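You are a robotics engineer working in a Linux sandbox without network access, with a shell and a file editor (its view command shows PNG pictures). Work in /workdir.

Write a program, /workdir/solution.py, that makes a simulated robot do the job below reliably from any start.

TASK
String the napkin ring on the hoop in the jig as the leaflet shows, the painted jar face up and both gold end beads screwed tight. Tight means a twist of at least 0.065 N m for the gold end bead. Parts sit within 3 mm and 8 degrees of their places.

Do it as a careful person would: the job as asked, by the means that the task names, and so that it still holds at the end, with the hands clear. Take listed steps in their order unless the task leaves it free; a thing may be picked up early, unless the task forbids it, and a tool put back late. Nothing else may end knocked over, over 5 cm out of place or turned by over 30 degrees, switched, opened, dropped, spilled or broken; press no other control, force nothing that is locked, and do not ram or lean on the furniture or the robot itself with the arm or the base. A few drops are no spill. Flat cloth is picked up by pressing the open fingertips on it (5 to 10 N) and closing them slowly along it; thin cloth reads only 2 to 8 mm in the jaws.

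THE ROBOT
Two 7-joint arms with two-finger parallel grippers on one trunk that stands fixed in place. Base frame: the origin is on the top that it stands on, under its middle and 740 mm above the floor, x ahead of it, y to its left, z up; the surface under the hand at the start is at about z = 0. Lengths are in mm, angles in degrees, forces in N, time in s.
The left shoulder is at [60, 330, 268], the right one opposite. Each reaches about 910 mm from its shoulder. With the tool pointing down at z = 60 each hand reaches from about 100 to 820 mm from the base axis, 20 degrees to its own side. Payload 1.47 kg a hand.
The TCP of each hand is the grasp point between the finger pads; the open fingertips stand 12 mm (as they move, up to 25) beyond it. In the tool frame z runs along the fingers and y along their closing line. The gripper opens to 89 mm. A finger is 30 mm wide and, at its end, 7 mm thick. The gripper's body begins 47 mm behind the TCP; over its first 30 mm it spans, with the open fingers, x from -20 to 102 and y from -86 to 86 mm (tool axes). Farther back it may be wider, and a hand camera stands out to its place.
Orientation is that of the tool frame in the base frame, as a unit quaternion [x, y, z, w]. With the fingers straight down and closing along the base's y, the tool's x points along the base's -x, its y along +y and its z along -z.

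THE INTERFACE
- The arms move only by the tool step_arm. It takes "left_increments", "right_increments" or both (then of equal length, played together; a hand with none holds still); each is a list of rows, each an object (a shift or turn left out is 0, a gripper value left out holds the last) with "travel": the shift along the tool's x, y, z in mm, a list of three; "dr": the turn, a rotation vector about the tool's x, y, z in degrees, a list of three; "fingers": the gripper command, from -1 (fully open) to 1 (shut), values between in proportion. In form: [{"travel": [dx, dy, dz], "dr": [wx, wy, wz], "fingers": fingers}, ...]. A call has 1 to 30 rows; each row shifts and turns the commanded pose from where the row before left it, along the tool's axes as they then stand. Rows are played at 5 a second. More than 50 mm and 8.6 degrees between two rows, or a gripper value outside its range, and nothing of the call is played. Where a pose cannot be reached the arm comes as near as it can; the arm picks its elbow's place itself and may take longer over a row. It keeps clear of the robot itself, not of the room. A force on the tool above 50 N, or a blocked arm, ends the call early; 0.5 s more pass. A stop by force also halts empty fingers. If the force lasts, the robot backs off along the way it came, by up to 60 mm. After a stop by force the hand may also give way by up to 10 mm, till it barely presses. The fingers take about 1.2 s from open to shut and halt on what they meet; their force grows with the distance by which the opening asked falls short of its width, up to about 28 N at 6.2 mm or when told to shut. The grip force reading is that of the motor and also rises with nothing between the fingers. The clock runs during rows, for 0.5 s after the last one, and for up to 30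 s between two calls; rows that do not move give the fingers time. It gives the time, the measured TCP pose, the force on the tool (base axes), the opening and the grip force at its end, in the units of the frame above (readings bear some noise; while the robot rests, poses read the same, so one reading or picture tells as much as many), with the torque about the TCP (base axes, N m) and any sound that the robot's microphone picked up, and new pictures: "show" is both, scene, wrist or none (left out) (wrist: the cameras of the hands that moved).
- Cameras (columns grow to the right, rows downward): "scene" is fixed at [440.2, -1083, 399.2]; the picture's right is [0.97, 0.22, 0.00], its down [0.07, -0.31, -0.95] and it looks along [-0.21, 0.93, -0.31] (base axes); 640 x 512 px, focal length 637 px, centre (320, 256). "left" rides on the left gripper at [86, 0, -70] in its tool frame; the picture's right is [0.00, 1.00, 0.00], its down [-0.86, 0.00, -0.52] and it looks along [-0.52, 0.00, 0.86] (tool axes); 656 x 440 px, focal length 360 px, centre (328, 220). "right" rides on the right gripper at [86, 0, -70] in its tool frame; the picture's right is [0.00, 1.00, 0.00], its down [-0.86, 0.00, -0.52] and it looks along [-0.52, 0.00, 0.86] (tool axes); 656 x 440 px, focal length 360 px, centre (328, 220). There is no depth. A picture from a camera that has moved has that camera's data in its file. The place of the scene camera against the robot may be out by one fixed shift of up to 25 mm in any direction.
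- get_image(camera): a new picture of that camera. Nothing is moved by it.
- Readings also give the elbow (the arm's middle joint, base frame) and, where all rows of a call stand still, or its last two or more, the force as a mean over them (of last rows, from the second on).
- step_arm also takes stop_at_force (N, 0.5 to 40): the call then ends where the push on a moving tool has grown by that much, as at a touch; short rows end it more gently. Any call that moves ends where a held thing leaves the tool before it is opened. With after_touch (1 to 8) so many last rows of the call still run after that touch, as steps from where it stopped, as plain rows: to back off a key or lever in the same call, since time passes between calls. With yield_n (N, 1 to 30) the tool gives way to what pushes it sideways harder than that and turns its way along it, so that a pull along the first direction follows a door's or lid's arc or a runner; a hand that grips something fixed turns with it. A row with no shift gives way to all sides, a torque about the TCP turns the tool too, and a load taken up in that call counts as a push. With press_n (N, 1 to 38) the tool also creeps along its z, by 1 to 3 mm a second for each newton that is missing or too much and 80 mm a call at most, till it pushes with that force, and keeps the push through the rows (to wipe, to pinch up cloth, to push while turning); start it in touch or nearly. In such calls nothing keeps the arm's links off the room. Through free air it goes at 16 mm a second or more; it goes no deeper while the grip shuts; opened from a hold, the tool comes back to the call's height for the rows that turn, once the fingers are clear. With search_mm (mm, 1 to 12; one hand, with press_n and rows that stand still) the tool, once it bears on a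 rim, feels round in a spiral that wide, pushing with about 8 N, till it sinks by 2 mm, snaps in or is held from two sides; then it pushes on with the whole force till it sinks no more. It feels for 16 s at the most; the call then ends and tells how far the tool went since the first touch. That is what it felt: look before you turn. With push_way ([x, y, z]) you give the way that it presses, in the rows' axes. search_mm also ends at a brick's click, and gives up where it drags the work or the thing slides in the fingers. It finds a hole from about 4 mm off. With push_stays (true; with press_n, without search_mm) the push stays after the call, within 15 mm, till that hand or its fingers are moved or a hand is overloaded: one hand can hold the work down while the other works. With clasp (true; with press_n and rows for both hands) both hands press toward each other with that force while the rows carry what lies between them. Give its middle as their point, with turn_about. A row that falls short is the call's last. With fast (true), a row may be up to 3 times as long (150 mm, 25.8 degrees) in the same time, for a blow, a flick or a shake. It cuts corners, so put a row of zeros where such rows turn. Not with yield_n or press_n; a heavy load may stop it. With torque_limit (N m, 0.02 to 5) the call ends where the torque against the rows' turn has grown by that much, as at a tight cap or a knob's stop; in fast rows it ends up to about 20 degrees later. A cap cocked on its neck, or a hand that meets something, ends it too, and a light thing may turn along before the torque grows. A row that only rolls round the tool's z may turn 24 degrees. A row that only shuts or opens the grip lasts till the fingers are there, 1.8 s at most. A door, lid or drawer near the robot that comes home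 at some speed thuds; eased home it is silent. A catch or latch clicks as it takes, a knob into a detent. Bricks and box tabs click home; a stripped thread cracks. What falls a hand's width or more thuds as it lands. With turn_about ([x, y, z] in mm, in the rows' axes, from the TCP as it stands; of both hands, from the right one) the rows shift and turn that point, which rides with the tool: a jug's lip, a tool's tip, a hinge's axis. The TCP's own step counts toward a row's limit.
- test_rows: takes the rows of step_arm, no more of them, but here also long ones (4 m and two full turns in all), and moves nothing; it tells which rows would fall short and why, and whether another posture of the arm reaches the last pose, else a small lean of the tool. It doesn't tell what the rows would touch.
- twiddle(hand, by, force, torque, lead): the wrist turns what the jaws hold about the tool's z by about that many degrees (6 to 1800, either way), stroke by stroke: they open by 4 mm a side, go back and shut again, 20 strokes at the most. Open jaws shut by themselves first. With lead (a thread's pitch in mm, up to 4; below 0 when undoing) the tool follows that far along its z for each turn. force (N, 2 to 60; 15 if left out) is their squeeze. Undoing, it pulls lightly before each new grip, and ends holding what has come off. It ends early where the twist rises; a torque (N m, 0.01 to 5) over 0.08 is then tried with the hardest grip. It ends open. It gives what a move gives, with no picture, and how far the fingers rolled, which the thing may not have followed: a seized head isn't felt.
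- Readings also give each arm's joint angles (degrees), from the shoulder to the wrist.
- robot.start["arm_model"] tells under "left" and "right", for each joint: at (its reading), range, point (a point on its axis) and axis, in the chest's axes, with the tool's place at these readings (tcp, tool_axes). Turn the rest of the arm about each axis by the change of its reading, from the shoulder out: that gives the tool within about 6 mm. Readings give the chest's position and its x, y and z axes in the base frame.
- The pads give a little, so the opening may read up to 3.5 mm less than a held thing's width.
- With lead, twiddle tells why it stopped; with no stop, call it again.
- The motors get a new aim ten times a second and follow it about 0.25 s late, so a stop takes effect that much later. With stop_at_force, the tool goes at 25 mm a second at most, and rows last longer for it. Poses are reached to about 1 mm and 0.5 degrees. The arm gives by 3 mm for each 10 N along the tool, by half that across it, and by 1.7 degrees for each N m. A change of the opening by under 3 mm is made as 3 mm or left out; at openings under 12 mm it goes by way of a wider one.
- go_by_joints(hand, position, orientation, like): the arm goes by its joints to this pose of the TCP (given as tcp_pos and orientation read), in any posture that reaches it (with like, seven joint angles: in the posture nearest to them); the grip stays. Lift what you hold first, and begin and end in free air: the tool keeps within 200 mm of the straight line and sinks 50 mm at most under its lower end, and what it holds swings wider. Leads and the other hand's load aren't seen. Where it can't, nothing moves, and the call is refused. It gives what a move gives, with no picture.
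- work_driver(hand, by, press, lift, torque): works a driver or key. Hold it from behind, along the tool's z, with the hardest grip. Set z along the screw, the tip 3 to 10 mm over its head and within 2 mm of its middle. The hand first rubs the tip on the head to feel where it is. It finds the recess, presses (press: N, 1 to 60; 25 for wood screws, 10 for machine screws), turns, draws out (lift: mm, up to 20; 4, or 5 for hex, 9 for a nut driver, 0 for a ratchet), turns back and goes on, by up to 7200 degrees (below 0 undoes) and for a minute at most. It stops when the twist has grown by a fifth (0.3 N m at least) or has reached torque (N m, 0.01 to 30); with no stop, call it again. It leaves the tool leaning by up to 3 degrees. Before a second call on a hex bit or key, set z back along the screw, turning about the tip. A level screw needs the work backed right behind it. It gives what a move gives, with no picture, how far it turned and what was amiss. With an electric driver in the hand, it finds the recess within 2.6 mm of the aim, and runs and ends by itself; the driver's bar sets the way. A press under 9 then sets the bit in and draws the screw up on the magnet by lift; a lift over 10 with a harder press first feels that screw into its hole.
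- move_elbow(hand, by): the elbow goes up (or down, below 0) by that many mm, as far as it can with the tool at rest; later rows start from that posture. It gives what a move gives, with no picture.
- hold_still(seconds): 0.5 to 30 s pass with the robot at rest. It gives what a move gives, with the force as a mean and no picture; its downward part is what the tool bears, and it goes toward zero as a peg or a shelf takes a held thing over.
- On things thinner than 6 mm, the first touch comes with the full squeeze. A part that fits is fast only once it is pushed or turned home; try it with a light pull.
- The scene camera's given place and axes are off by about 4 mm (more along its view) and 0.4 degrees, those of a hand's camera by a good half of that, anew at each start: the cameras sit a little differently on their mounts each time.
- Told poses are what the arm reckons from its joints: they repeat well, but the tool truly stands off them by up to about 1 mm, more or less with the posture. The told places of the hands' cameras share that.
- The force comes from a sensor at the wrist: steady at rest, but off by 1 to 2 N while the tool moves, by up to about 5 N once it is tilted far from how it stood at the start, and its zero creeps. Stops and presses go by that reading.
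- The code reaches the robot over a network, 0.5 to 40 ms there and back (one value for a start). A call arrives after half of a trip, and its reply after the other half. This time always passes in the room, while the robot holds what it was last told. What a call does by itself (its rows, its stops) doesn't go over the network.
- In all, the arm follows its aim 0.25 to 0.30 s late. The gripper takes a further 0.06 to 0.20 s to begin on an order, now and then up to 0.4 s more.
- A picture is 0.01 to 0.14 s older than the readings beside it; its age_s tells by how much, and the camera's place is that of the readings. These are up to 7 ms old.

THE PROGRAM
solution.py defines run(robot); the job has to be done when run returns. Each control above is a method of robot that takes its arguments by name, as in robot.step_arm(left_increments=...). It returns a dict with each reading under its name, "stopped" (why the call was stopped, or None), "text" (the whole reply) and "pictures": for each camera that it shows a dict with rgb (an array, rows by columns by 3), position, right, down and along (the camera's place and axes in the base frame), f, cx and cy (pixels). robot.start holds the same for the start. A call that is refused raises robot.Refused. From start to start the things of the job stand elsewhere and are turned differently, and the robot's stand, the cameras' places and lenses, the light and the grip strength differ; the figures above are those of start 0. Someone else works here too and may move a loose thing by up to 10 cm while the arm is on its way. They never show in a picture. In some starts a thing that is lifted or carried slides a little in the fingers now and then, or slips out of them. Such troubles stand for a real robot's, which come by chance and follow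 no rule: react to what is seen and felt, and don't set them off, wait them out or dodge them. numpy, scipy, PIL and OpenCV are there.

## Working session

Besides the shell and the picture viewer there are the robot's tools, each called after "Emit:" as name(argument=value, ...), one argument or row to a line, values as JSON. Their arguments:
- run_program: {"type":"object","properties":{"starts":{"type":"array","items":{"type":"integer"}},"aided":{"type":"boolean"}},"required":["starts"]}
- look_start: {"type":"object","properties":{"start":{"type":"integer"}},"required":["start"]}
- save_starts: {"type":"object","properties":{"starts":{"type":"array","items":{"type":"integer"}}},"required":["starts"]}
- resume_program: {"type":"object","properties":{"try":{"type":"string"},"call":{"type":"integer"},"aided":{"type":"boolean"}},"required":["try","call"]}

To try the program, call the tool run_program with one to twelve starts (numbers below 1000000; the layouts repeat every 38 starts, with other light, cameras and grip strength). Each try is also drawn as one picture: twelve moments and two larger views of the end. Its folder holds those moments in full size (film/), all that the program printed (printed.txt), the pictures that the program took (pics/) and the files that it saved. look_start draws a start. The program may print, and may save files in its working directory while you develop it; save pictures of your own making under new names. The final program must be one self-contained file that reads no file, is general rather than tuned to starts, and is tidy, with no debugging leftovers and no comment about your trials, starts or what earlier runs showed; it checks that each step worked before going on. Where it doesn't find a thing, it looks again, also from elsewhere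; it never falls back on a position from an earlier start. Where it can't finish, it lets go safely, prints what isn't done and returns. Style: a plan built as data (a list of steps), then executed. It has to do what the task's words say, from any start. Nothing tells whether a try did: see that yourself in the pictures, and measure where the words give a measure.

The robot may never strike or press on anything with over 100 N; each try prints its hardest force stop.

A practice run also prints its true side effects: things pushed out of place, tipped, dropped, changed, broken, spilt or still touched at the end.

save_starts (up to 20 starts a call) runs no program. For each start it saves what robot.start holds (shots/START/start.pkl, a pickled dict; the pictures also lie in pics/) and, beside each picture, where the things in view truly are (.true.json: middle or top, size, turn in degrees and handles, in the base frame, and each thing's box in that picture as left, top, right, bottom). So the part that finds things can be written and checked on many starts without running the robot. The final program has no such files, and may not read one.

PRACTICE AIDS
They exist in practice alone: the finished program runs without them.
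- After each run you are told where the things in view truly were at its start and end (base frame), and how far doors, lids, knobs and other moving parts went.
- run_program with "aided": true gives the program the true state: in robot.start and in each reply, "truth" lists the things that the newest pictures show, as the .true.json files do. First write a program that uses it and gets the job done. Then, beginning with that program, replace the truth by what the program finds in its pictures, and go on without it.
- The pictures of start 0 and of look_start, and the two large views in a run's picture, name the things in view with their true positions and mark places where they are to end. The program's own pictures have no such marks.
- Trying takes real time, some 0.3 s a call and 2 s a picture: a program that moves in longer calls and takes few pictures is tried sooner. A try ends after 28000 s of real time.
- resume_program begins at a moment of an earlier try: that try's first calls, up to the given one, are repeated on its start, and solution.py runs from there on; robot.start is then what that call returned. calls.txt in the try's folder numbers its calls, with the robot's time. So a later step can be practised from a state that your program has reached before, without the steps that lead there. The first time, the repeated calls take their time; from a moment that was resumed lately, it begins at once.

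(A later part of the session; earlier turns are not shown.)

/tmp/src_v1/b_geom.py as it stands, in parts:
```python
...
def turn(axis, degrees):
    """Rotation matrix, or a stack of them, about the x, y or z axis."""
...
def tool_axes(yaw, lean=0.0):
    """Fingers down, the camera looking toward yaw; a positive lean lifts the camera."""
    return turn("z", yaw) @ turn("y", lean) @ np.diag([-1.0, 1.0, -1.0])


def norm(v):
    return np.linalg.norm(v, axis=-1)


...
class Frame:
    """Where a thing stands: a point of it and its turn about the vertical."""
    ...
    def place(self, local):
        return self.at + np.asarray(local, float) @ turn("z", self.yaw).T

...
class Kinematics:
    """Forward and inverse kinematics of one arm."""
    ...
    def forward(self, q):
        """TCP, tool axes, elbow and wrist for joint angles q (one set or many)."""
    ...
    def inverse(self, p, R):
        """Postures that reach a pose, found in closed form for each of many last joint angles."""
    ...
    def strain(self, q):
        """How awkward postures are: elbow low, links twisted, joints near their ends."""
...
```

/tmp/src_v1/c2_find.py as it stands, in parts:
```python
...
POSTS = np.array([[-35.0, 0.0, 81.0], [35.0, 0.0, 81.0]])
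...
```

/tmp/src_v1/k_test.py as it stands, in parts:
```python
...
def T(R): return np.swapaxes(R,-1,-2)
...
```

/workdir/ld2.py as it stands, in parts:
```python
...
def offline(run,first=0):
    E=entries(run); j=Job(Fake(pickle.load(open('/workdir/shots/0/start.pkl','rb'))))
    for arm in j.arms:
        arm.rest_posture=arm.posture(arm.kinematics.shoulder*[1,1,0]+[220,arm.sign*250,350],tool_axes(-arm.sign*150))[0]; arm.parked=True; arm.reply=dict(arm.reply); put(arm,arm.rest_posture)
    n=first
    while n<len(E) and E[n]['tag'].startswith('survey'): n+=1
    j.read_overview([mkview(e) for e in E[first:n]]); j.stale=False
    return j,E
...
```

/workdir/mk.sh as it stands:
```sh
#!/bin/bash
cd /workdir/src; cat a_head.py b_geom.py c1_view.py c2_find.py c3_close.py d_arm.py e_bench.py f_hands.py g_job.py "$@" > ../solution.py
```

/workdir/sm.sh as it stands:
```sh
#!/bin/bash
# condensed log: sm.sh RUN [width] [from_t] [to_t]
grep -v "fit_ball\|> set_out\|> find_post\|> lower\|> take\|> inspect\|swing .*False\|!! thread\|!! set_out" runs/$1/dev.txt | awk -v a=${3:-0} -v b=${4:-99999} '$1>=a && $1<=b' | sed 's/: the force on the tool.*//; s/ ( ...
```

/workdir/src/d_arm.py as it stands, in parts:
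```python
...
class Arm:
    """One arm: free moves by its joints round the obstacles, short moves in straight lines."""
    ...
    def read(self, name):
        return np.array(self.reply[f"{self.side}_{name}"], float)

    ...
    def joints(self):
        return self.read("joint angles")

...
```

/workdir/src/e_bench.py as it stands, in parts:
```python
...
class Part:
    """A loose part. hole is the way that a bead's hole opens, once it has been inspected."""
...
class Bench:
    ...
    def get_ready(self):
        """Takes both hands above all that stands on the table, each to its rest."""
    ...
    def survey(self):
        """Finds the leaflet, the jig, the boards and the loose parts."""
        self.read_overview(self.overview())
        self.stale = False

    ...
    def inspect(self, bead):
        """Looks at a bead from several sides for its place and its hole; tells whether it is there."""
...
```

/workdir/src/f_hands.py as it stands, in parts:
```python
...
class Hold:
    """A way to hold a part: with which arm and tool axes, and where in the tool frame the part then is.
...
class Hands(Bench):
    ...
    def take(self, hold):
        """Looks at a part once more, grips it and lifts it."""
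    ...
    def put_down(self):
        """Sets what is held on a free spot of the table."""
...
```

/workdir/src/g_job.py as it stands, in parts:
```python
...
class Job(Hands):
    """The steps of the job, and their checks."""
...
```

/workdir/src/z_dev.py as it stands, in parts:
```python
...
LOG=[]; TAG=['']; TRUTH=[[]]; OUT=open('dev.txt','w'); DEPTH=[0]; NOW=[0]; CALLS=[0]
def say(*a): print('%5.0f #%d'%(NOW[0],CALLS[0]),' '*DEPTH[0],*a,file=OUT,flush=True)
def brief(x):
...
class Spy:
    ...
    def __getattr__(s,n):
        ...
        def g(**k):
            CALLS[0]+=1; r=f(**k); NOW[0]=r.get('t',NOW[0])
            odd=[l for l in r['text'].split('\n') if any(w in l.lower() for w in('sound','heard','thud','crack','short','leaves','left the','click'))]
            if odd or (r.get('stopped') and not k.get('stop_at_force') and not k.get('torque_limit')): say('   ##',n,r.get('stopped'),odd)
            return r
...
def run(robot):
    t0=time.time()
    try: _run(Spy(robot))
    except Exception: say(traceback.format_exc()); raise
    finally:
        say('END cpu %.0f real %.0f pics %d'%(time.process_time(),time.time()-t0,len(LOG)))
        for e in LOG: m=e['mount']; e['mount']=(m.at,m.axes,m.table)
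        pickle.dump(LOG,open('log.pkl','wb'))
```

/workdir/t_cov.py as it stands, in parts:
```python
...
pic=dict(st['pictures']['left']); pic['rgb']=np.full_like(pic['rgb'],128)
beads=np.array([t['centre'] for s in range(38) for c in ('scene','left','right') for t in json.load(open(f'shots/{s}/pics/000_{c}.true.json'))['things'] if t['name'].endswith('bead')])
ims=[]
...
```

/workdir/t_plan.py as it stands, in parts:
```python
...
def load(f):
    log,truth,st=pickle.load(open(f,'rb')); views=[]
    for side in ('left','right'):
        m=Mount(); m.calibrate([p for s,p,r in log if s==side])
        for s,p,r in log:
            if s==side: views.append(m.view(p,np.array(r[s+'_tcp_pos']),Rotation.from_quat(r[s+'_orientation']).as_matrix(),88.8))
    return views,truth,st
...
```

```bash
cd /workdir; python3 - <<'EOF'
s=open('src/z_dev.py').read()
s=s.replace("CALLS[0]+=1; r=f(**k); NOW[0]=r.get('t',NOW[0])","""try: r=f(**k)
            except s.r.Refused as e:
                say('   ## REFUSED',k.get('hand'),np.round(LAST[0].get(str(k.get('hand'))+'_joint angles',0)),'->',np.round(k.get('like',0)),np.round(k.get('position',0)),'w',LAST[0].get(str(k.get('hand'))+'_gripper_width'),str(e)[:60]); raise
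            CALLS[0]+=1; NOW[0]=r.get('t',NOW[0])
            if 'left_joint angles' in r: LAST[0]=r
            if n=='go_by_joints': MOVES.append((NOW[0],k,{x:r[x] for x in r if 'joint' in x or 'width' in x}))""")
s=s.replace("LOG=[];","LOG=[]; LAST=[{}]; MOVES=[];").replace("pickle.dump(LOG,open('log.pkl','wb'))","pickle.dump(LOG,open('log.pkl','wb')); pickle.dump(MOVES,open('moves.pkl','wb'))")
open('src/z_dev.py','w').write(s)
EOF
cat > src/x5.py <<'EOF'

def _run(robot):
    j=Job(robot); j.get_ready(); j.survey(); arm=j.arms[0]
    b=Part('blue',np.array([683,202,16.4]),turn('z',-120)[:,0]); j.inspect(b)
    h=Hold(b,arm,tool_axes(156,50),np.array([-10.5,0,20.8]),-5.0,False); j.take(h)
    for k in range(3):
        try: j.put_down(); break
        except Trouble: pass
    for m in MOVES[-5:]: say(m[0],np.round(m[1]['like']),m[2]['left_joint angles'])
EOF
./mk.sh z_dev.py x5.py
```

```text
(no output)
```

Emit:
run_program(
  starts=[58],
  aided=true,
)

```text
start 58: the program ran to its end; ended at 73 s after 41 calls; force stops 0; side effects: none; picture: runs/025_start58/film.png
truly, at the start (base frame, mm): white bead middle [743.0, 199.0, 22.0], turned -159.0 degrees; blue bead middle [683.0, 202.0, 16.0], turned -30.0 degrees; blue bead middle [811.0, 134.0, 8.0], turned -19.0 degrees; white bead middle [548.0, -11.0, 8.0], turned -130.0 degrees; jar medallion middle [369.0, 135.0, 22.0], turned -177.0 degrees; gold end bead middle [631.0, 24.0, 6.0], turned 65.0 degrees; gold end bead middle [259.0, 154.0, 6.0], turned 89.0 degrees; napkin ring leaflet middle [571.0, -171.0, 133.0], turned -174.0 degrees; brass hoop middle [535.0, 80.0, 46.0], turned 180.0 degrees; medallion board middle [367.0, 162.0, 10.0], turned -177.0 degrees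; pink bead middle [650.0, 163.0, 22.0], turned -159.0 degrees; pink bead middle [715.0, 133.0, 22.0], turned -159.0 degrees; bead board middle [706.0, 157.0, 12.0], turned -159.0 degrees
truly, at the end (base frame, mm): white bead middle [743.0, 199.0, 22.0], turned -159.0 degrees; blue bead middle [534.0, 291.0, 8.0], turned 173.0 degrees; blue bead middle [811.0, 134.0, 8.0], turned -19.0 degrees; white bead middle [548.0, -11.0, 8.0], turned -130.0 degrees; jar medallion middle [369.0, 135.0, 22.0], turned -177.0 degrees; gold end bead middle [631.0, 24.0, 6.0], turned 65.0 degrees; pink bead middle [650.0, 163.0, 22.0], turned -159.0 degrees; medallion board middle [367.0, 162.0, 10.0], turned -177.0 degrees; brass hoop middle [535.0, 80.0, 46.0], turned 180.0 degrees; bead board middle [706.0, 157.0, 12.0], turned -159.0 degrees; pink bead middle [715.0, 133.0, 22.0], turned -159.0 degrees
```

```bash
cd /workdir; ./sm.sh 025_start58 220 | tail -22
```

```text
 0 #0 > get_ready 
 8 #3 > survey 
 31 #28 < survey -> None medallion[369. 135. 24.] yaw 4.0 | blue[682. 202. 15.] | blue[810. 132. 7.] | blue[4. 270. 7.] | blue[14. -264. 7.] | blue[796. 140. 22.] | white[742. 198. 22.] | white[548. -12. 15.] | white[868
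 31 #28 < inspect -> False blue[683. 202. 16.4] tilt 90 az -120 TRUE blue bead [683, 202, 16] y-30 t0
 51 #32 = spot_ball (v12) blue [683. 202. 16.4] (6 6 0) -> ([683.4 201.6 16.4] 2.44) 
 57 #34 = feel left [674.94 205.62 37.81] -> False p[675.1 205.6 38.1] F[0.2 0.5 0.4] Mz-0.050 w30.1 
 61 #36 < take -> None p[646.9 218. 81.7] F[0.1 0.8 -0.2] Mz-0.090 w17.1 at[-10.9 0. 20.93]
 61 #36 > put_down 
 70 #39 = feel left [523.02 287.66 20.9] -> True p[522.9 287.1 29.] F[0. -0.2 0.7] Mz0.000 w17.1 row11
 73 #41 30.0 [57. -38. 0. 131. -10. 85. 78.] [-45.2, -28.0, -2.5, 123.4, -1.3, 84.7, -17.3]
 73 #41 31.2 [75. -35. 3. 132. -18. 82. 90.] [-45.2, -28.0, -2.5, 123.3, -1.3, 84.7, -17.3]
 73 #41 45.8 [-47. -28. -1. 123. -1. 85. -18.] [-45.2, -28.0, -2.5, 123.3, -1.3, 84.7, -17.3]
 73 #41 51.3 [-3. 32. 4. 131. -31. -34. 9.] [-4.6, 32.4, 5.9, 131.0, -29.5, -33.5, 7.4]
 73 #41 65.2 [-1. 9. 7. 133. -7. 34. -138.] [-2.2, 8.9, 8.5, 133.0, -7.6, 34.5, -137.7]
 73 #41 END cpu 14 real 94 pics 13
```

```bash
cd /workdir; cat > src/x6.py <<'EOF'

_travel=Arm.travel
def travel(self,goal,opening=None):
    try: return _travel(self,goal,opening)
    except Trouble as e:
        if "can't go" in str(e):
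            p,R,_,_=self.kinematics.forward(goal); a,A=self.aim; rb=self.robot
            say('TEST',rb.test_rows(**{self.side+'_increments':[{'travel':((p-a)@A).tolist(),'dr':Rotation.from_matrix(A.T@R).as_rotvec(degrees=True).tolist()}]})['text'])
            q0=self.joints(); say('from',a,brief(A),'to',p,brief(R))
            for s in (0.1,0.25,0.5,0.75,0.9,1):
                q=q0+(goal-q0)*s; p,R,_,_=self.kinematics.forward(q)
                try:
                    r=rb.go_by_joints(hand=self.side,position=p.tolist(),like=q.tolist(),orientation=Rotation.from_matrix(R).as_quat().tolist()); say('ok',s,p,np.round(q),r[self.side+'_joint angles'])
                except rb.Refused: pass
            raise SystemExit
        raise
Arm.travel=travel
EOF
./mk.sh z_dev.py x6.py
```

```text
(no output)
```

Emit:
run_program(
  starts=[58,49],
  aided=true,
)

```text
start 58: the program ran to its end; ended at 103 s after 64 calls; force stops 0; side effects: none; picture: runs/026_start58/film.png
truly, at the start (base frame, mm): white bead middle [743.0, 199.0, 22.0], turned -159.0 degrees; blue bead middle [683.0, 202.0, 16.0], turned -30.0 degrees; blue bead middle [811.0, 134.0, 8.0], turned -19.0 degrees; white bead middle [548.0, -11.0, 8.0], turned -130.0 degrees; jar medallion middle [369.0, 135.0, 22.0], turned -177.0 degrees; gold end bead middle [631.0, 24.0, 6.0], turned 65.0 degrees; gold end bead middle [259.0, 154.0, 6.0], turned 89.0 degrees; napkin ring leaflet middle [571.0, -171.0, 133.0], turned -174.0 degrees; brass hoop middle [535.0, 80.0, 46.0], turned 180.0 degrees; medallion board middle [367.0, 162.0, 10.0], turned -177.0 degrees; pink bead middle [650.0, 163.0, 22.0], turned -159.0 degrees; pink bead middle [715.0, 133.0, 22.0], turned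 -159.0 degrees; bead board middle [706.0, 157.0, 12.0], turned -159.0 degrees
truly, at the end (base frame, mm): white bead middle [743.0, 199.0, 22.0], turned -159.0 degrees; blue bead middle [683.0, 202.0, 16.0], turned -30.0 degrees; blue bead middle [811.0, 134.0, 8.0], turned -19.0 degrees; white bead middle [548.0, -11.0, 8.0], turned -130.0 degrees; jar medallion middle [369.0, 135.0, 22.0], turned -177.0 degrees; gold end bead middle [631.0, 24.0, 6.0], turned 65.0 degrees; gold end bead middle [259.0, 154.0, 6.0], turned 89.0 degrees; medallion board middle [367.0, 162.0, 10.0], turned -177.0 degrees; brass hoop middle [535.0, 80.0, 46.0], turned 180.0 degrees; pink bead middle [650.0, 163.0, 22.0], turned -159.0 degrees

start 49: the program ran to its end; ended at 68 s after 47 calls; force stops 0; side effects: none; picture: runs/026_start49/film.png
truly, at the start (base frame, mm): white bead middle [108.0, -164.0, 16.0], turned 59.0 degrees; blue bead middle [32.0, -203.0, 8.0], turned -57.0 degrees; blue bead middle [87.0, 4.0, 8.0], turned -74.0 degrees; white bead middle [194.0, -166.0, 22.0], turned -34.0 degrees; jar medallion middle [405.0, -373.0, 22.0], turned -63.0 degrees; gold end bead middle [249.0, -447.0, 6.0], turned 87.0 degrees; gold end bead middle [284.0, -406.0, 6.0], turned -47.0 degrees; napkin ring leaflet middle [439.0, -65.0, 133.0], turned -28.0 degrees; pink bead middle [152.0, -138.0, 22.0], turned -34.0 degrees; brass hoop middle [237.0, -279.0, 46.0], turned -45.0 degrees; pink bead middle [164.0, -209.0, 22.0], turned -34.0 degrees; bead board middle [138.0, -160.0, 12.0], turned -34.0 degrees
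truly, at the end (base frame, mm): white bead middle [108.0, -164.0, 16.0], turned 59.0 degrees; blue bead middle [87.0, 4.0, 8.0], turned -74.0 degrees; white bead middle [194.0, -166.0, 22.0], turned -34.0 degrees; jar medallion middle [405.0, -373.0, 22.0], turned -63.0 degrees; gold end bead middle [249.0, -447.0, 6.0], turned 87.0 degrees; gold end bead middle [284.0, -406.0, 6.0], turned -47.0 degrees; medallion board middle [380.0, -385.0, 10.0], turned -63.0 degrees; brass hoop middle [237.0, -279.0, 46.0], turned -45.0 degrees; pink bead middle [164.0, -209.0, 22.0], turned -34.0 degrees; bead board middle [138.0, -160.0, 12.0], turned -34.0 degrees; pink bead middle [152.0, -138.0, 22.0], turned -34.0 degrees; napkin ring leaflet middle [439.0, -65.0, 133.0], turned -28.0 degrees
```

```bash
cd /workdir; for s in 58 49; do grep -A30 -m1 REFUSED runs/026_start$s/dev.txt | sed 's/  */ /g' | cut -c1-230; done
```

```text
 101 #56 ## REFUSED left [ -66. -10. 40. 168. -121. -50. -158.] -> [ -86. 29. 70. 165. -136. -13. -141.] [255. 171. 55.] w 88.7 it found no way there; nothing moved
 101 #57 TEST every row is in reach
 101 #57 from [247.43 211.96 110.88] y-80/l-37 to [254.7 170.73 54.77] y-80/l-37
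 102 #58 ok 0.1 [241. 210.71 99.19] [ -68. -6. 43. 168. -122. -47. -156.] [-65.9, -6.3, 41.4, 168.2, -122.2, -46.7, -156.3]
 103 #59 ok 0.25 [232.97 207.66 83.37] [ -71. -0. 48. 167. -125. -41. -154.] [-65.4, 0.1, 42.6, 167.1, -124.8, -40.9, -153.3]
 103 #59 ## REFUSED left [ -65. 0. 43. 167. -125. -41. -153.] -> [ -76. 10. 55. 167. -128. -32. -150.] [227. 199. 64.] w 88.7 it found no way there; nothing moved
 103 #59 ## REFUSED left [ -65. 0. 43. 167. -125. -41. -153.] -> [ -81. 19. 63. 166. -132. -22. -145.] [233. 186. 54.] w 88.7 it found no way there; nothing moved
 103 #59 ## REFUSED left [ -65. 0. 43. 167. -125. -41. -153.] -> [ -84. 25. 67. 165. -134. -17. -143.] [244. 177. 53.] w 88.7 it found no way there; nothing moved
 103 #59 ## REFUSED left [ -65. 0. 43. 167. -125. -41. -153.] -> [ -86. 29. 70. 165. -136. -13. -141.] [255. 171. 55.] w 88.7 it found no way there; nothing moved
 103 #59 END cpu 19 real 128 pics 21
 62 #39 ## REFUSED right [-50. -10. 6. 140. 10. 85. 12.] -> [ -53. -27. 10. 173. -148. -11. -33.] [ 242. -439. 58.] w 88.8 it found no way there; nothing moved
 62 #40 ## test_rows None ['right hand would fall short: row 1 (row 1: joint 4 at its end (1 is at the shoulder); short by 33.0 mm and 50.0 degrees; another posture of the arm reaches the last pose)']
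 62 #40 TEST right hand would fall short: row 1 (row 1: joint 4 at its end (1 is at the shoulder); short by 33.0 mm and 50.0 degrees; another posture of the arm reaches the last pose)
 62 #40 from [ 257.65 -460.52 160. ] y120/l-37 to [ 242.04 -439. 57.83] y-40/l-24
 63 #41 ok 0.1 [ 226.83 -521.54 141.61] [-50. -12. 7. 143. -5. 76. 7.] [-49.9, -11.4, 6.4, 143.3, -5.5, 75.7, 7.2]
 64 #42 ok 0.25 [ 215.33 -604.06 141.57] [-51. -14. 7. 148. -29. 61. 1.] [-50.3, -13.8, 6.9, 148.2, -29.3, 61.5, 0.4]
 65 #43 ok 0.5 [ 275.16 -655.3 158.35] [-51. -18. 8. 157. -69. 37. -11.] [-50.5, -18.2, 7.5, 156.5, -68.6, 37.6, -11.0]
 67 #44 ok 0.75 [ 325.04 -571.08 124.58] [ -52. -23. 9. 165. -109. 13. -22.] [-51.0, -22.6, 8.1, 165.2, -108.3, 13.7, -22.1]
 68 #45 ok 0.9 [ 293.97 -488.54 82.82] [ -53. -25. 10. 170. -132. -1. -29.] [-52.0, -25.0, 9.3, 169.8, -134.0, -1.3, -26.9]
 68 #45 ## REFUSED right [ -52. -25. 9. 170. -134. -1. -27.] -> [ -53. -27. 10. 173. -148. -11. -33.] [ 242. -439. 58.] w 88.8 it found no way there; nothing moved
 68 #45 END cpu 15 real 93 pics 16
```

```bash
cd /workdir; sed -i "s/if \"can't go\" in str(e):/if \"can't go\" in str(e) and len(self.load):/" src/x6.py; ./mk.sh z_dev.py x6.py
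```

```text
(no output)
```

Emit:
run_program(
  starts=[58,49],
  aided=true,
)

```text
start 58: the program ran to its end; ended at 234 s after 140 calls; force stops 0; side effects: ring blue1 is still touched; picture: runs/027_start58/film.png
truly, at the start (base frame, mm): white bead middle [743.0, 199.0, 22.0], turned -159.0 degrees; blue bead middle [683.0, 202.0, 16.0], turned -30.0 degrees; blue bead middle [811.0, 134.0, 8.0], turned -19.0 degrees; white bead middle [548.0, -11.0, 8.0], turned -130.0 degrees; jar medallion middle [369.0, 135.0, 22.0], turned -177.0 degrees; gold end bead middle [631.0, 24.0, 6.0], turned 65.0 degrees; gold end bead middle [259.0, 154.0, 6.0], turned 89.0 degrees; napkin ring leaflet middle [571.0, -171.0, 133.0], turned -174.0 degrees; brass hoop middle [535.0, 80.0, 46.0], turned 180.0 degrees; medallion board middle [367.0, 162.0, 10.0], turned -177.0 degrees; pink bead middle [650.0, 163.0, 22.0], turned -159.0 degrees; pink bead middle [715.0, 133.0, 22.0], turned -159.0 degrees; bead board middle [706.0, 157.0, 12.0], turned -159.0 degrees
truly, at the end (base frame, mm): white bead middle [743.0, 199.0, 22.0], turned -159.0 degrees; blue bead middle [500.0, 79.0, 46.0], turned 28.0 degrees; blue bead middle [553.0, 326.0, 41.0], turned -138.0 degrees; white bead middle [548.0, -11.0, 8.0], turned -130.0 degrees; jar medallion middle [369.0, 135.0, 22.0], turned -177.0 degrees; gold end bead middle [631.0, 24.0, 6.0], turned 65.0 degrees; gold end bead middle [259.0, 154.0, 6.0], turned 89.0 degrees; pink bead middle [650.0, 163.0, 22.0], turned -159.0 degrees; bead board middle [706.0, 157.0, 12.0], turned -159.0 degrees; pink bead middle [715.0, 133.0, 22.0], turned -159.0 degrees; brass hoop middle [535.0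, 80.0, 46.0], turned 180.0 degrees; medallion board middle [367.0, 162.0, 10.0], turned -177.0 degrees

start 49: the program ran to its end; ended at 393 s after 213 calls; force stops 0; side effects: ring blue1 is still touched; picture: runs/027_start49/film.png
truly, at the start (base frame, mm): white bead middle [108.0, -164.0, 16.0], turned 59.0 degrees; blue bead middle [32.0, -203.0, 8.0], turned -57.0 degrees; blue bead middle [87.0, 4.0, 8.0], turned -74.0 degrees; white bead middle [194.0, -166.0, 22.0], turned -34.0 degrees; jar medallion middle [405.0, -373.0, 22.0], turned -63.0 degrees; gold end bead middle [249.0, -447.0, 6.0], turned 87.0 degrees; gold end bead middle [284.0, -406.0, 6.0], turned -47.0 degrees; napkin ring leaflet middle [439.0, -65.0, 133.0], turned -28.0 degrees; pink bead middle [152.0, -138.0, 22.0], turned -34.0 degrees; brass hoop middle [237.0, -279.0, 46.0], turned -45.0 degrees; pink bead middle [164.0, -209.0, 22.0], turned -34.0 degrees; bead board middle [138.0, -160.0, 12.0], turned -34.0 degrees
truly, at the end (base frame, mm): white bead middle [108.0, -164.0, 16.0], turned 59.0 degrees; blue bead middle [32.0, -203.0, 8.0], turned -57.0 degrees; blue bead middle [620.0, -359.0, 262.0], turned 174.0 degrees; white bead middle [194.0, -166.0, 22.0], turned -34.0 degrees; jar medallion middle [405.0, -373.0, 22.0], turned -63.0 degrees; gold end bead middle [249.0, -447.0, 6.0], turned 87.0 degrees; gold end bead middle [462.0, -552.0, 6.0], turned 97.0 degrees; medallion board middle [380.0, -385.0, 10.0], turned -63.0 degrees; napkin ring leaflet middle [439.0, -65.0, 133.0], turned -28.0 degrees
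thread a blue bead on the first post: there is no clear way for the arm
thread a blue bead on the first post: there is no clear way for the arm
thread a blue bead on the first post: there is no clear way for the arm
thread a blue bead on the first post: there is no clear way for the arm
```

```bash
cd /workdir; for s in 58 49; do grep -c REFUSED runs/027_start$s/dev.txt; grep "REFUSED" runs/027_start$s/dev.txt | grep "w 88" | sed 's/  */ /g;s/it found.*//' | cut -c1-130 | head -5;  tail -n 16 runs/027_start$s/dev.txt | grep -v "fit_ball\|spot_b" | sed 's/  */ /g;s/it found.*//' | cut -c1-200; done
```

```text
9
 103 #59 ## REFUSED left [ 4. -17. -1. 159. 37. 62. 39.] -> [ 17. -30. 34. 175. -134. 3. -15.] [240. 159. 55.] w 88.7 
 103 #59 ## REFUSED left [ 4. -17. -1. 159. 37. 62. 39.] -> [ 62. -28. -27. 175. 143. 4. 12.] [248. 168. 55.] w 88.7 
 120 #70 ## REFUSED left [ 3. 2. 13. 137. 22. 73. 24.] -> [ -79. -12. 41. 165. -132. -57. -159.] [239. 258. 130.] w 88.7 
 120 #70 ## REFUSED left [ 3. 2. 13. 137. 22. 73. 24.] -> [ -66. -24. 39. 165. -124. -65. -150.] [247. 216. 160.] w 88.7 
 120 #70 ## REFUSED left [ 3. 2. 13. 137. 22. 73. 24.] -> [ -53. -34. 26. 155. -132. -80. -132.] [247. 216. 250.] w 88.7 
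 216 #120 = feel left [813.39 134.72 31.58] -> False p[813. 134.9 31.3] F[-0.2 0.1 -0.3] Mz-0.030 w30.4 
 220 #122 < take -> None p[800.4 128.5 86.7] F[-0.3 0.4 -0.9] Mz-0.040 w17.1 at[-10.15 0. 20.78]
 220 #122 > put_down 
 221 #123 ## REFUSED left [ 23. 54. -6. 55. -12. 59. 51.] -> [ -27. 54. 10. 65. 36. 115. -138.] [561. 340. 160.] w 17.1 
 221 #123 ## REFUSED left [ 23. 54. -6. 55. -12. 59. 51.] -> [ -25. 48. 7. 61. 42. 124. -132.] [561. 340. 250.] w 17.1 
 224 #124 ## REFUSED left [ 26. 25. -6. 67. -12. 74. 49.] -> [ -25. 65. 8. 62. 35. 110. -144.] [561. 340. 57.] w 17.1 
 224 #125 TEST every row is in reach
 224 #125 from [682.82 145.99 360. ] y-154/l20 to [560.82 340.46 57.33] y60/l70
 225 #126 ok 0.1 [682.04 174.23 305.87] [21. 29. -5. 67. -8. 78. 29.] [19.9, 29.5, -3.5, 66.6, -8.3, 77.7, 29.7]
 227 #127 ok 0.25 [669.69 215.2 234.38] [13. 35. -3. 66. -1. 83. 0.] [13.0, 35.5, -2.2, 65.7, -0.9, 83.4, 0.8]
 229 #128 ok 0.5 [632.24 269.82 140.22] [ 0. 45. 1. 65. 11. 92. -48.] [-0.8, 45.5, 2.9, 64.6, 10.1, 91.9, -47.3]
 231 #129 ok 0.75 [590.98 307.55 81.81] [-12. 55. 4. 64. 23. 101. -96.] [-12.8, 55.6, 5.4, 63.0, 22.3, 101.1, -95.5]
 232 #130 ok 0.9 [571.1 326.72 63.49] [ -20. 61. 7. 63. 30. 106. -125.] [-21.1, 61.0, 8.6, 63.4, 28.7, 105.4, -124.1]
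 234 #131 ok 1 [560.82 340.46 57.33] [ -25. 65. 8. 62. 35. 110. -144.] [-26.1, 65.4, 10.1, 62.3, 33.2, 109.2, -143.2]
 234 #131 END cpu 35 real 310 pics 39
9
 55 #31 ## REFUSED right [ -84. -37. 10. 137. -138. -86. -102.] -> [-156. 27. 72. 168. -143. -16. -141.] [ 264. -411. 55.] w 88.8 
 63 #35 ## REFUSED right [-53. -22. -9. 163. 31. 64. 40.] -> [-11. -16. 34. 173. 127. -15. 114.] [ 276. -399. 58.] w 88.8 
 202 #118 ## REFUSED right [-68. -4. 60. 141. -14. 74. -20.] -> [ -9. -13. 24. 174. 124. -21. 129.] [ 244. -439. 58.] w 88.8 
 373 #192 > take Hold(blue[ 587. -443.1 8. ] tilt 0 az -180 yaw -30.0 right y-180/l0 at[ 0. 0. 19.1] then 0.0 direct)
 386 #198 = feel right [ 586.92 -442.73 27.14] -> False p[ 586.8 -442.6 27.3] F[ 0.2 0.2 -0.4] Mz0.000 w29.5 
 389 #200 < take -> None p[ 586.2 -442.7 85.1] F[ 0.2 0.3 -0.6] Mz0.000 w16.8 at[ 0.12 0. 19.2 ]
 389 #200 > find_post right y-80/l0 blue 0
 389 #200 ## REFUSED right [-11. 23. -1. 111. 0. 46. -12.] -> [ -51. -36. 38. 158. -153. -54. 45.] [ 217. -312. 139.] w 16.8 
 389 #201 TEST every row is in reach
 389 #201 from [ 586.92 -442.73 85.14] y-180/l-0 to [ 217.17 -311.82 139. ] y-80/l-0
 391 #202 ok 0.1 [ 606.61 -468.92 127.78] [-15. 17. 3. 116. -15. 36. -7.] [-14.1, 17.3, 1.9, 116.0, -14.7, 35.5, -6.8]
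 392 #203 ok 0.25 [ 632.19 -464.43 201.85] [-21. 8. 9. 123. -38. 21. 2.] [-20.5, 8.4, 8.1, 123.0, -37.4, 20.8, 1.3]
 393 #204 ok 0.5 [ 605.09 -357.78 274.01] [-31. -6. 19. 135. -76. -4. 16.] [-23.4, -6.2, 11.2, 134.7, -77.7, -3.5, 17.1]
 393 #204 ## REFUSED right [-23. -6. 11. 135. -78. -4. 17.] -> [ -41. -21. 28. 147. -115. -29. 31.] [ 454. -263. 213.] w 16.8 
 393 #204 ## REFUSED right [-23. -6. 11. 135. -78. -4. 17.] -> [ -47. -30. 34. 154. -138. -44. 39.] [ 317. -276. 155.] w 16.8 
 393 #204 ## REFUSED right [-23. -6. 11. 135. -78. -4. 17.] -> [ -51. -36. 38. 158. -153. -54. 45.] [ 217. -312. 139.] w 16.8 
 393 #204 END cpu 60 real 518 pics 52
```

```bash
cd /workdir; cat > t_a.py <<'EOF'
exec(open("ld2.py").read())
import json
st=pickle.load(open('shots/0/start.pkl','rb')); K=Kinematics(st,'right'); print(K.range.T)
for r in (170,204,240):
  for z in (65,102,139):
    s=f'r{r} z{z} '
    for fam in (0,1):
        best=None
        for yaw in range(0,360,30):
            Q=K.inverse(K.shoulder*[1,1,0]+[r,0,z],tool_axes(yaw)); Q=Q[(np.abs(Q[:,4])>100)==fam]
            if len(Q):
                c=K.strain(Q); i=np.argmin(c)
                if best is None or c[i]<best[0]: best=(c[i],Q[i])
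        s+=f'{best[0]:.1f} {np.round(best[1])} el{np.round(K.forward(best[1])[2])} | ' if best else 'none | '
    print(s)
H={}
for s in range(38):
    for c in ['scene','left','right']:
        for t in json.load(open(f'shots/{s}/pics/000_{c}.true.json'))['things']:
            if 'hoop' in t['name']: H.setdefault((*t['centre'][:2],t['yaw']),set()).add(s)
for k,v in sorted(H.items()):
    P=Frame(np.array([k[0],k[1],0.]),k[2]).place(POSTS); print(k,sorted(v),[round(norm((p-[60,y,0])[:2])) for y in (330,-330) for p in P])
big=[]
for f in glob.glob('runs/02[5-7]*/moves.pkl'):
    M=pickle.load(open(f,'rb'))
    for a,b in zip(M,M[1:]):
        s=b[1]['hand']; d=np.abs(np.subtract(b[2][s+'_joint angles'],a[2][s+'_joint angles']))
        big.append((*d,b[2][s+'_gripper_width']))
big=np.array(big); print(len(big),big.max(0)); print(big[np.argsort(-big[:,6])[:6]]); h=big[big[:,7]<20]; print(h[np.argsort(-h[:,6])[:6]])
EOF
python3 t_a.py
```

```text
[[-175. -116. -175.   -3. -175.  -95. -175.]
 [ 175.  118.  175.  181.  175.  178.  175.]]
r170 z65 none | 3.5 [ -69.  -21.   55.  161. -149.  -36.  -42.] el[  72. -241.  552.] | 
r170 z102 12.3 [  51. -100.  -60.  177.  -60.  101.  108.] el[ -91. -586.  245.] | 3.6 [ -63.  -29.   47.  159. -150.  -45.  -42.] el[  45. -215.  542.] | 
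r170 z139 3.1 [ 19. -72. -21. 177. -21.  75.  78.] el[-183. -435.  403.] | 3.8 [ 61. -35. -42. 156. 152. -54. -18.] el[  26. -465.  531.] | 
r204 z65 4.9 [ 39. -57. -57. 177. -55.  58.  96.] el[ -90. -509.  453.] | 3.7 [ 86. -22. -72. 155. 144. -37.  15.] el[ 104. -427.  546.] | 
r204 z102 2.4 [ 16. -52. -22. 177. -21.  55. -45.] el[-128. -406.  486.] | 3.7 [ -73.  -24.   59.  153. -150.  -44.  -39.] el[  75. -227.  547.] | 
r204 z139 1.0 [  0. -55.   0. 173.   0.  62. 120.] el[-151. -330.  478.] | 3.8 [ 68. -29. -51. 150. 151. -53.   9.] el[  56. -451.  540.] | 
r240 z65 1.1 [  0. -28.   0. 174.   0.  34. 120.] el[ -33. -330.  550.] | 4.0 [101. -25. -87. 149. 140. -40.  78.] el[ 135. -438.  535.] | 
r240 z102 0.7 [  0. -37.   0. 172.   0.  46. 120.] el[ -75. -330.  533.] | 4.0 [ -87.  -21.   74.  145. -151.  -44.  -36.] el[ 107. -236.  547.] | 
r240 z139 0.2 [  0. -43.   0. 168.   0.  55. 120.] el[-101. -330.  518.] | 4.0 [ -79.  -25.   64.  143. -151.  -52.   -6.] el[  88. -222.  544.] | 
(220.0, -65.0, -90.0) [10] [394, 459, 340, 280]
(220.0, 35.0, -90.0) [4] [305, 367, 431, 367]
(237.0, -279.0, -45.0) [11, 25] [604, 665, 170, 203]
(251.0, 223.0, -135.0) [16] [231, 212, 617, 554]
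(270.0, -115.0, -90.0) [5, 13, 22] [461, 524, 326, 277]
(272.0, -244.0, -45.0) [30, 33, 34, 35, 36, 37] [580, 644, 218, 245]
(272.0, -173.0, -45.0) [19, 24, 26, 32] [514, 578, 261, 271]
(308.0, -209.0, -45.0) [0, 18] [561, 626, 267, 289]
(415.0, -80.0, 0.0) [21] [520, 566, 406, 463]
(435.0, 80.0, 180.0) [1, 8] [480, 422, 580, 533]
(465.0, -80.0, 0.0) [2, 9, 14, 17, 28] [552, 601, 447, 506]
(535.0, 80.0, 180.0) [3, 6, 12, 15, 20, 23, 29, 31] [568, 506, 654, 601]
253 [141.2  92.8  65.6 104.3 296.5 200.7 285.3  88.8]
[[141.2   7.3  26.    2.  273.   23.7 285.3  88.8]
 [ 20.1  51.6   9.7  34.3  13.8  25.4 257.7  12.7]
 [  3.8   8.4   6.3  25.9  10.1  20.9 214.7  88.8]
 [ 22.5   4.2   5.3   0.6  77.6   3.7 196.5  88.7]
 [ 52.9  56.4  47.4  91.9  56.8  79.6 188.7  88.7]
 [ 55.2  55.8  49.8  91.4  56.6  79.6 187.9  88.7]]
[[ 20.1  51.6   9.7  34.3  13.8  25.4 257.7  12.7]
 [  2.4  23.5   2.6   2.   21.9  68.  145.1  17.1]
 [ 48.5  92.8  15.  104.3  33.9  66.  105.1  12.7]
 [ 77.9  34.2  45.9  20.5 176.3  21.6  76.2  16.8]
 [ 18.5  31.1   5.4  39.2   1.8   8.1  72.3  16.7]
 [ 12.   10.1   2.5   1.6  12.2   9.2  48.2  17.1]]
```

```bash
cd /workdir; ls; wc -l src/*; cat mk.sh
```

```text
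crop.py
dv.py
grip.py
kin0.py
ld.py
ld2.py
lg.py
lib0.py
mast.py
mk.sh
mont.py
pics
runs
shots
sm.sh
solution.py
src
start0
t_a.py
t_b.py
t_ball.py
t_c.py
t_cal.py
t_cal2.py
t_col.py
t_cov.py
t_d.py
t_dim.py
t_find.py
t_hole.py
t_leaf.py
t_med.py
t_moves.py
t_old.py
t_old2.py
t_ortho.py
t_plan.py
t_stat.py
tab.py
v
   16 src/a_head.py
  231 src/b_geom.py
  159 src/c1_view.py
  155 src/c2_find.py
  132 src/c3_close.py
    3 src/c_stub.py
  223 src/d_arm.py
  231 src/e_bench.py
  217 src/f_hands.py
  249 src/g_job.py
   64 src/k_test.py
   15 src/x1.py
   19 src/x2.py
   11 src/x3.py
   24 src/x4.py
    9 src/x5.py
   17 src/x6.py
   60 src/x_lib.py
   94 src/z_dev.py
   21 src/z_survey.py
 1950 total
#!/bin/bash
cd /workdir/src; cat a_head.py b_geom.py c1_view.py c2_find.py c3_close.py d_arm.py e_bench.py f_hands.py g_job.py "$@" > ../solution.py
```

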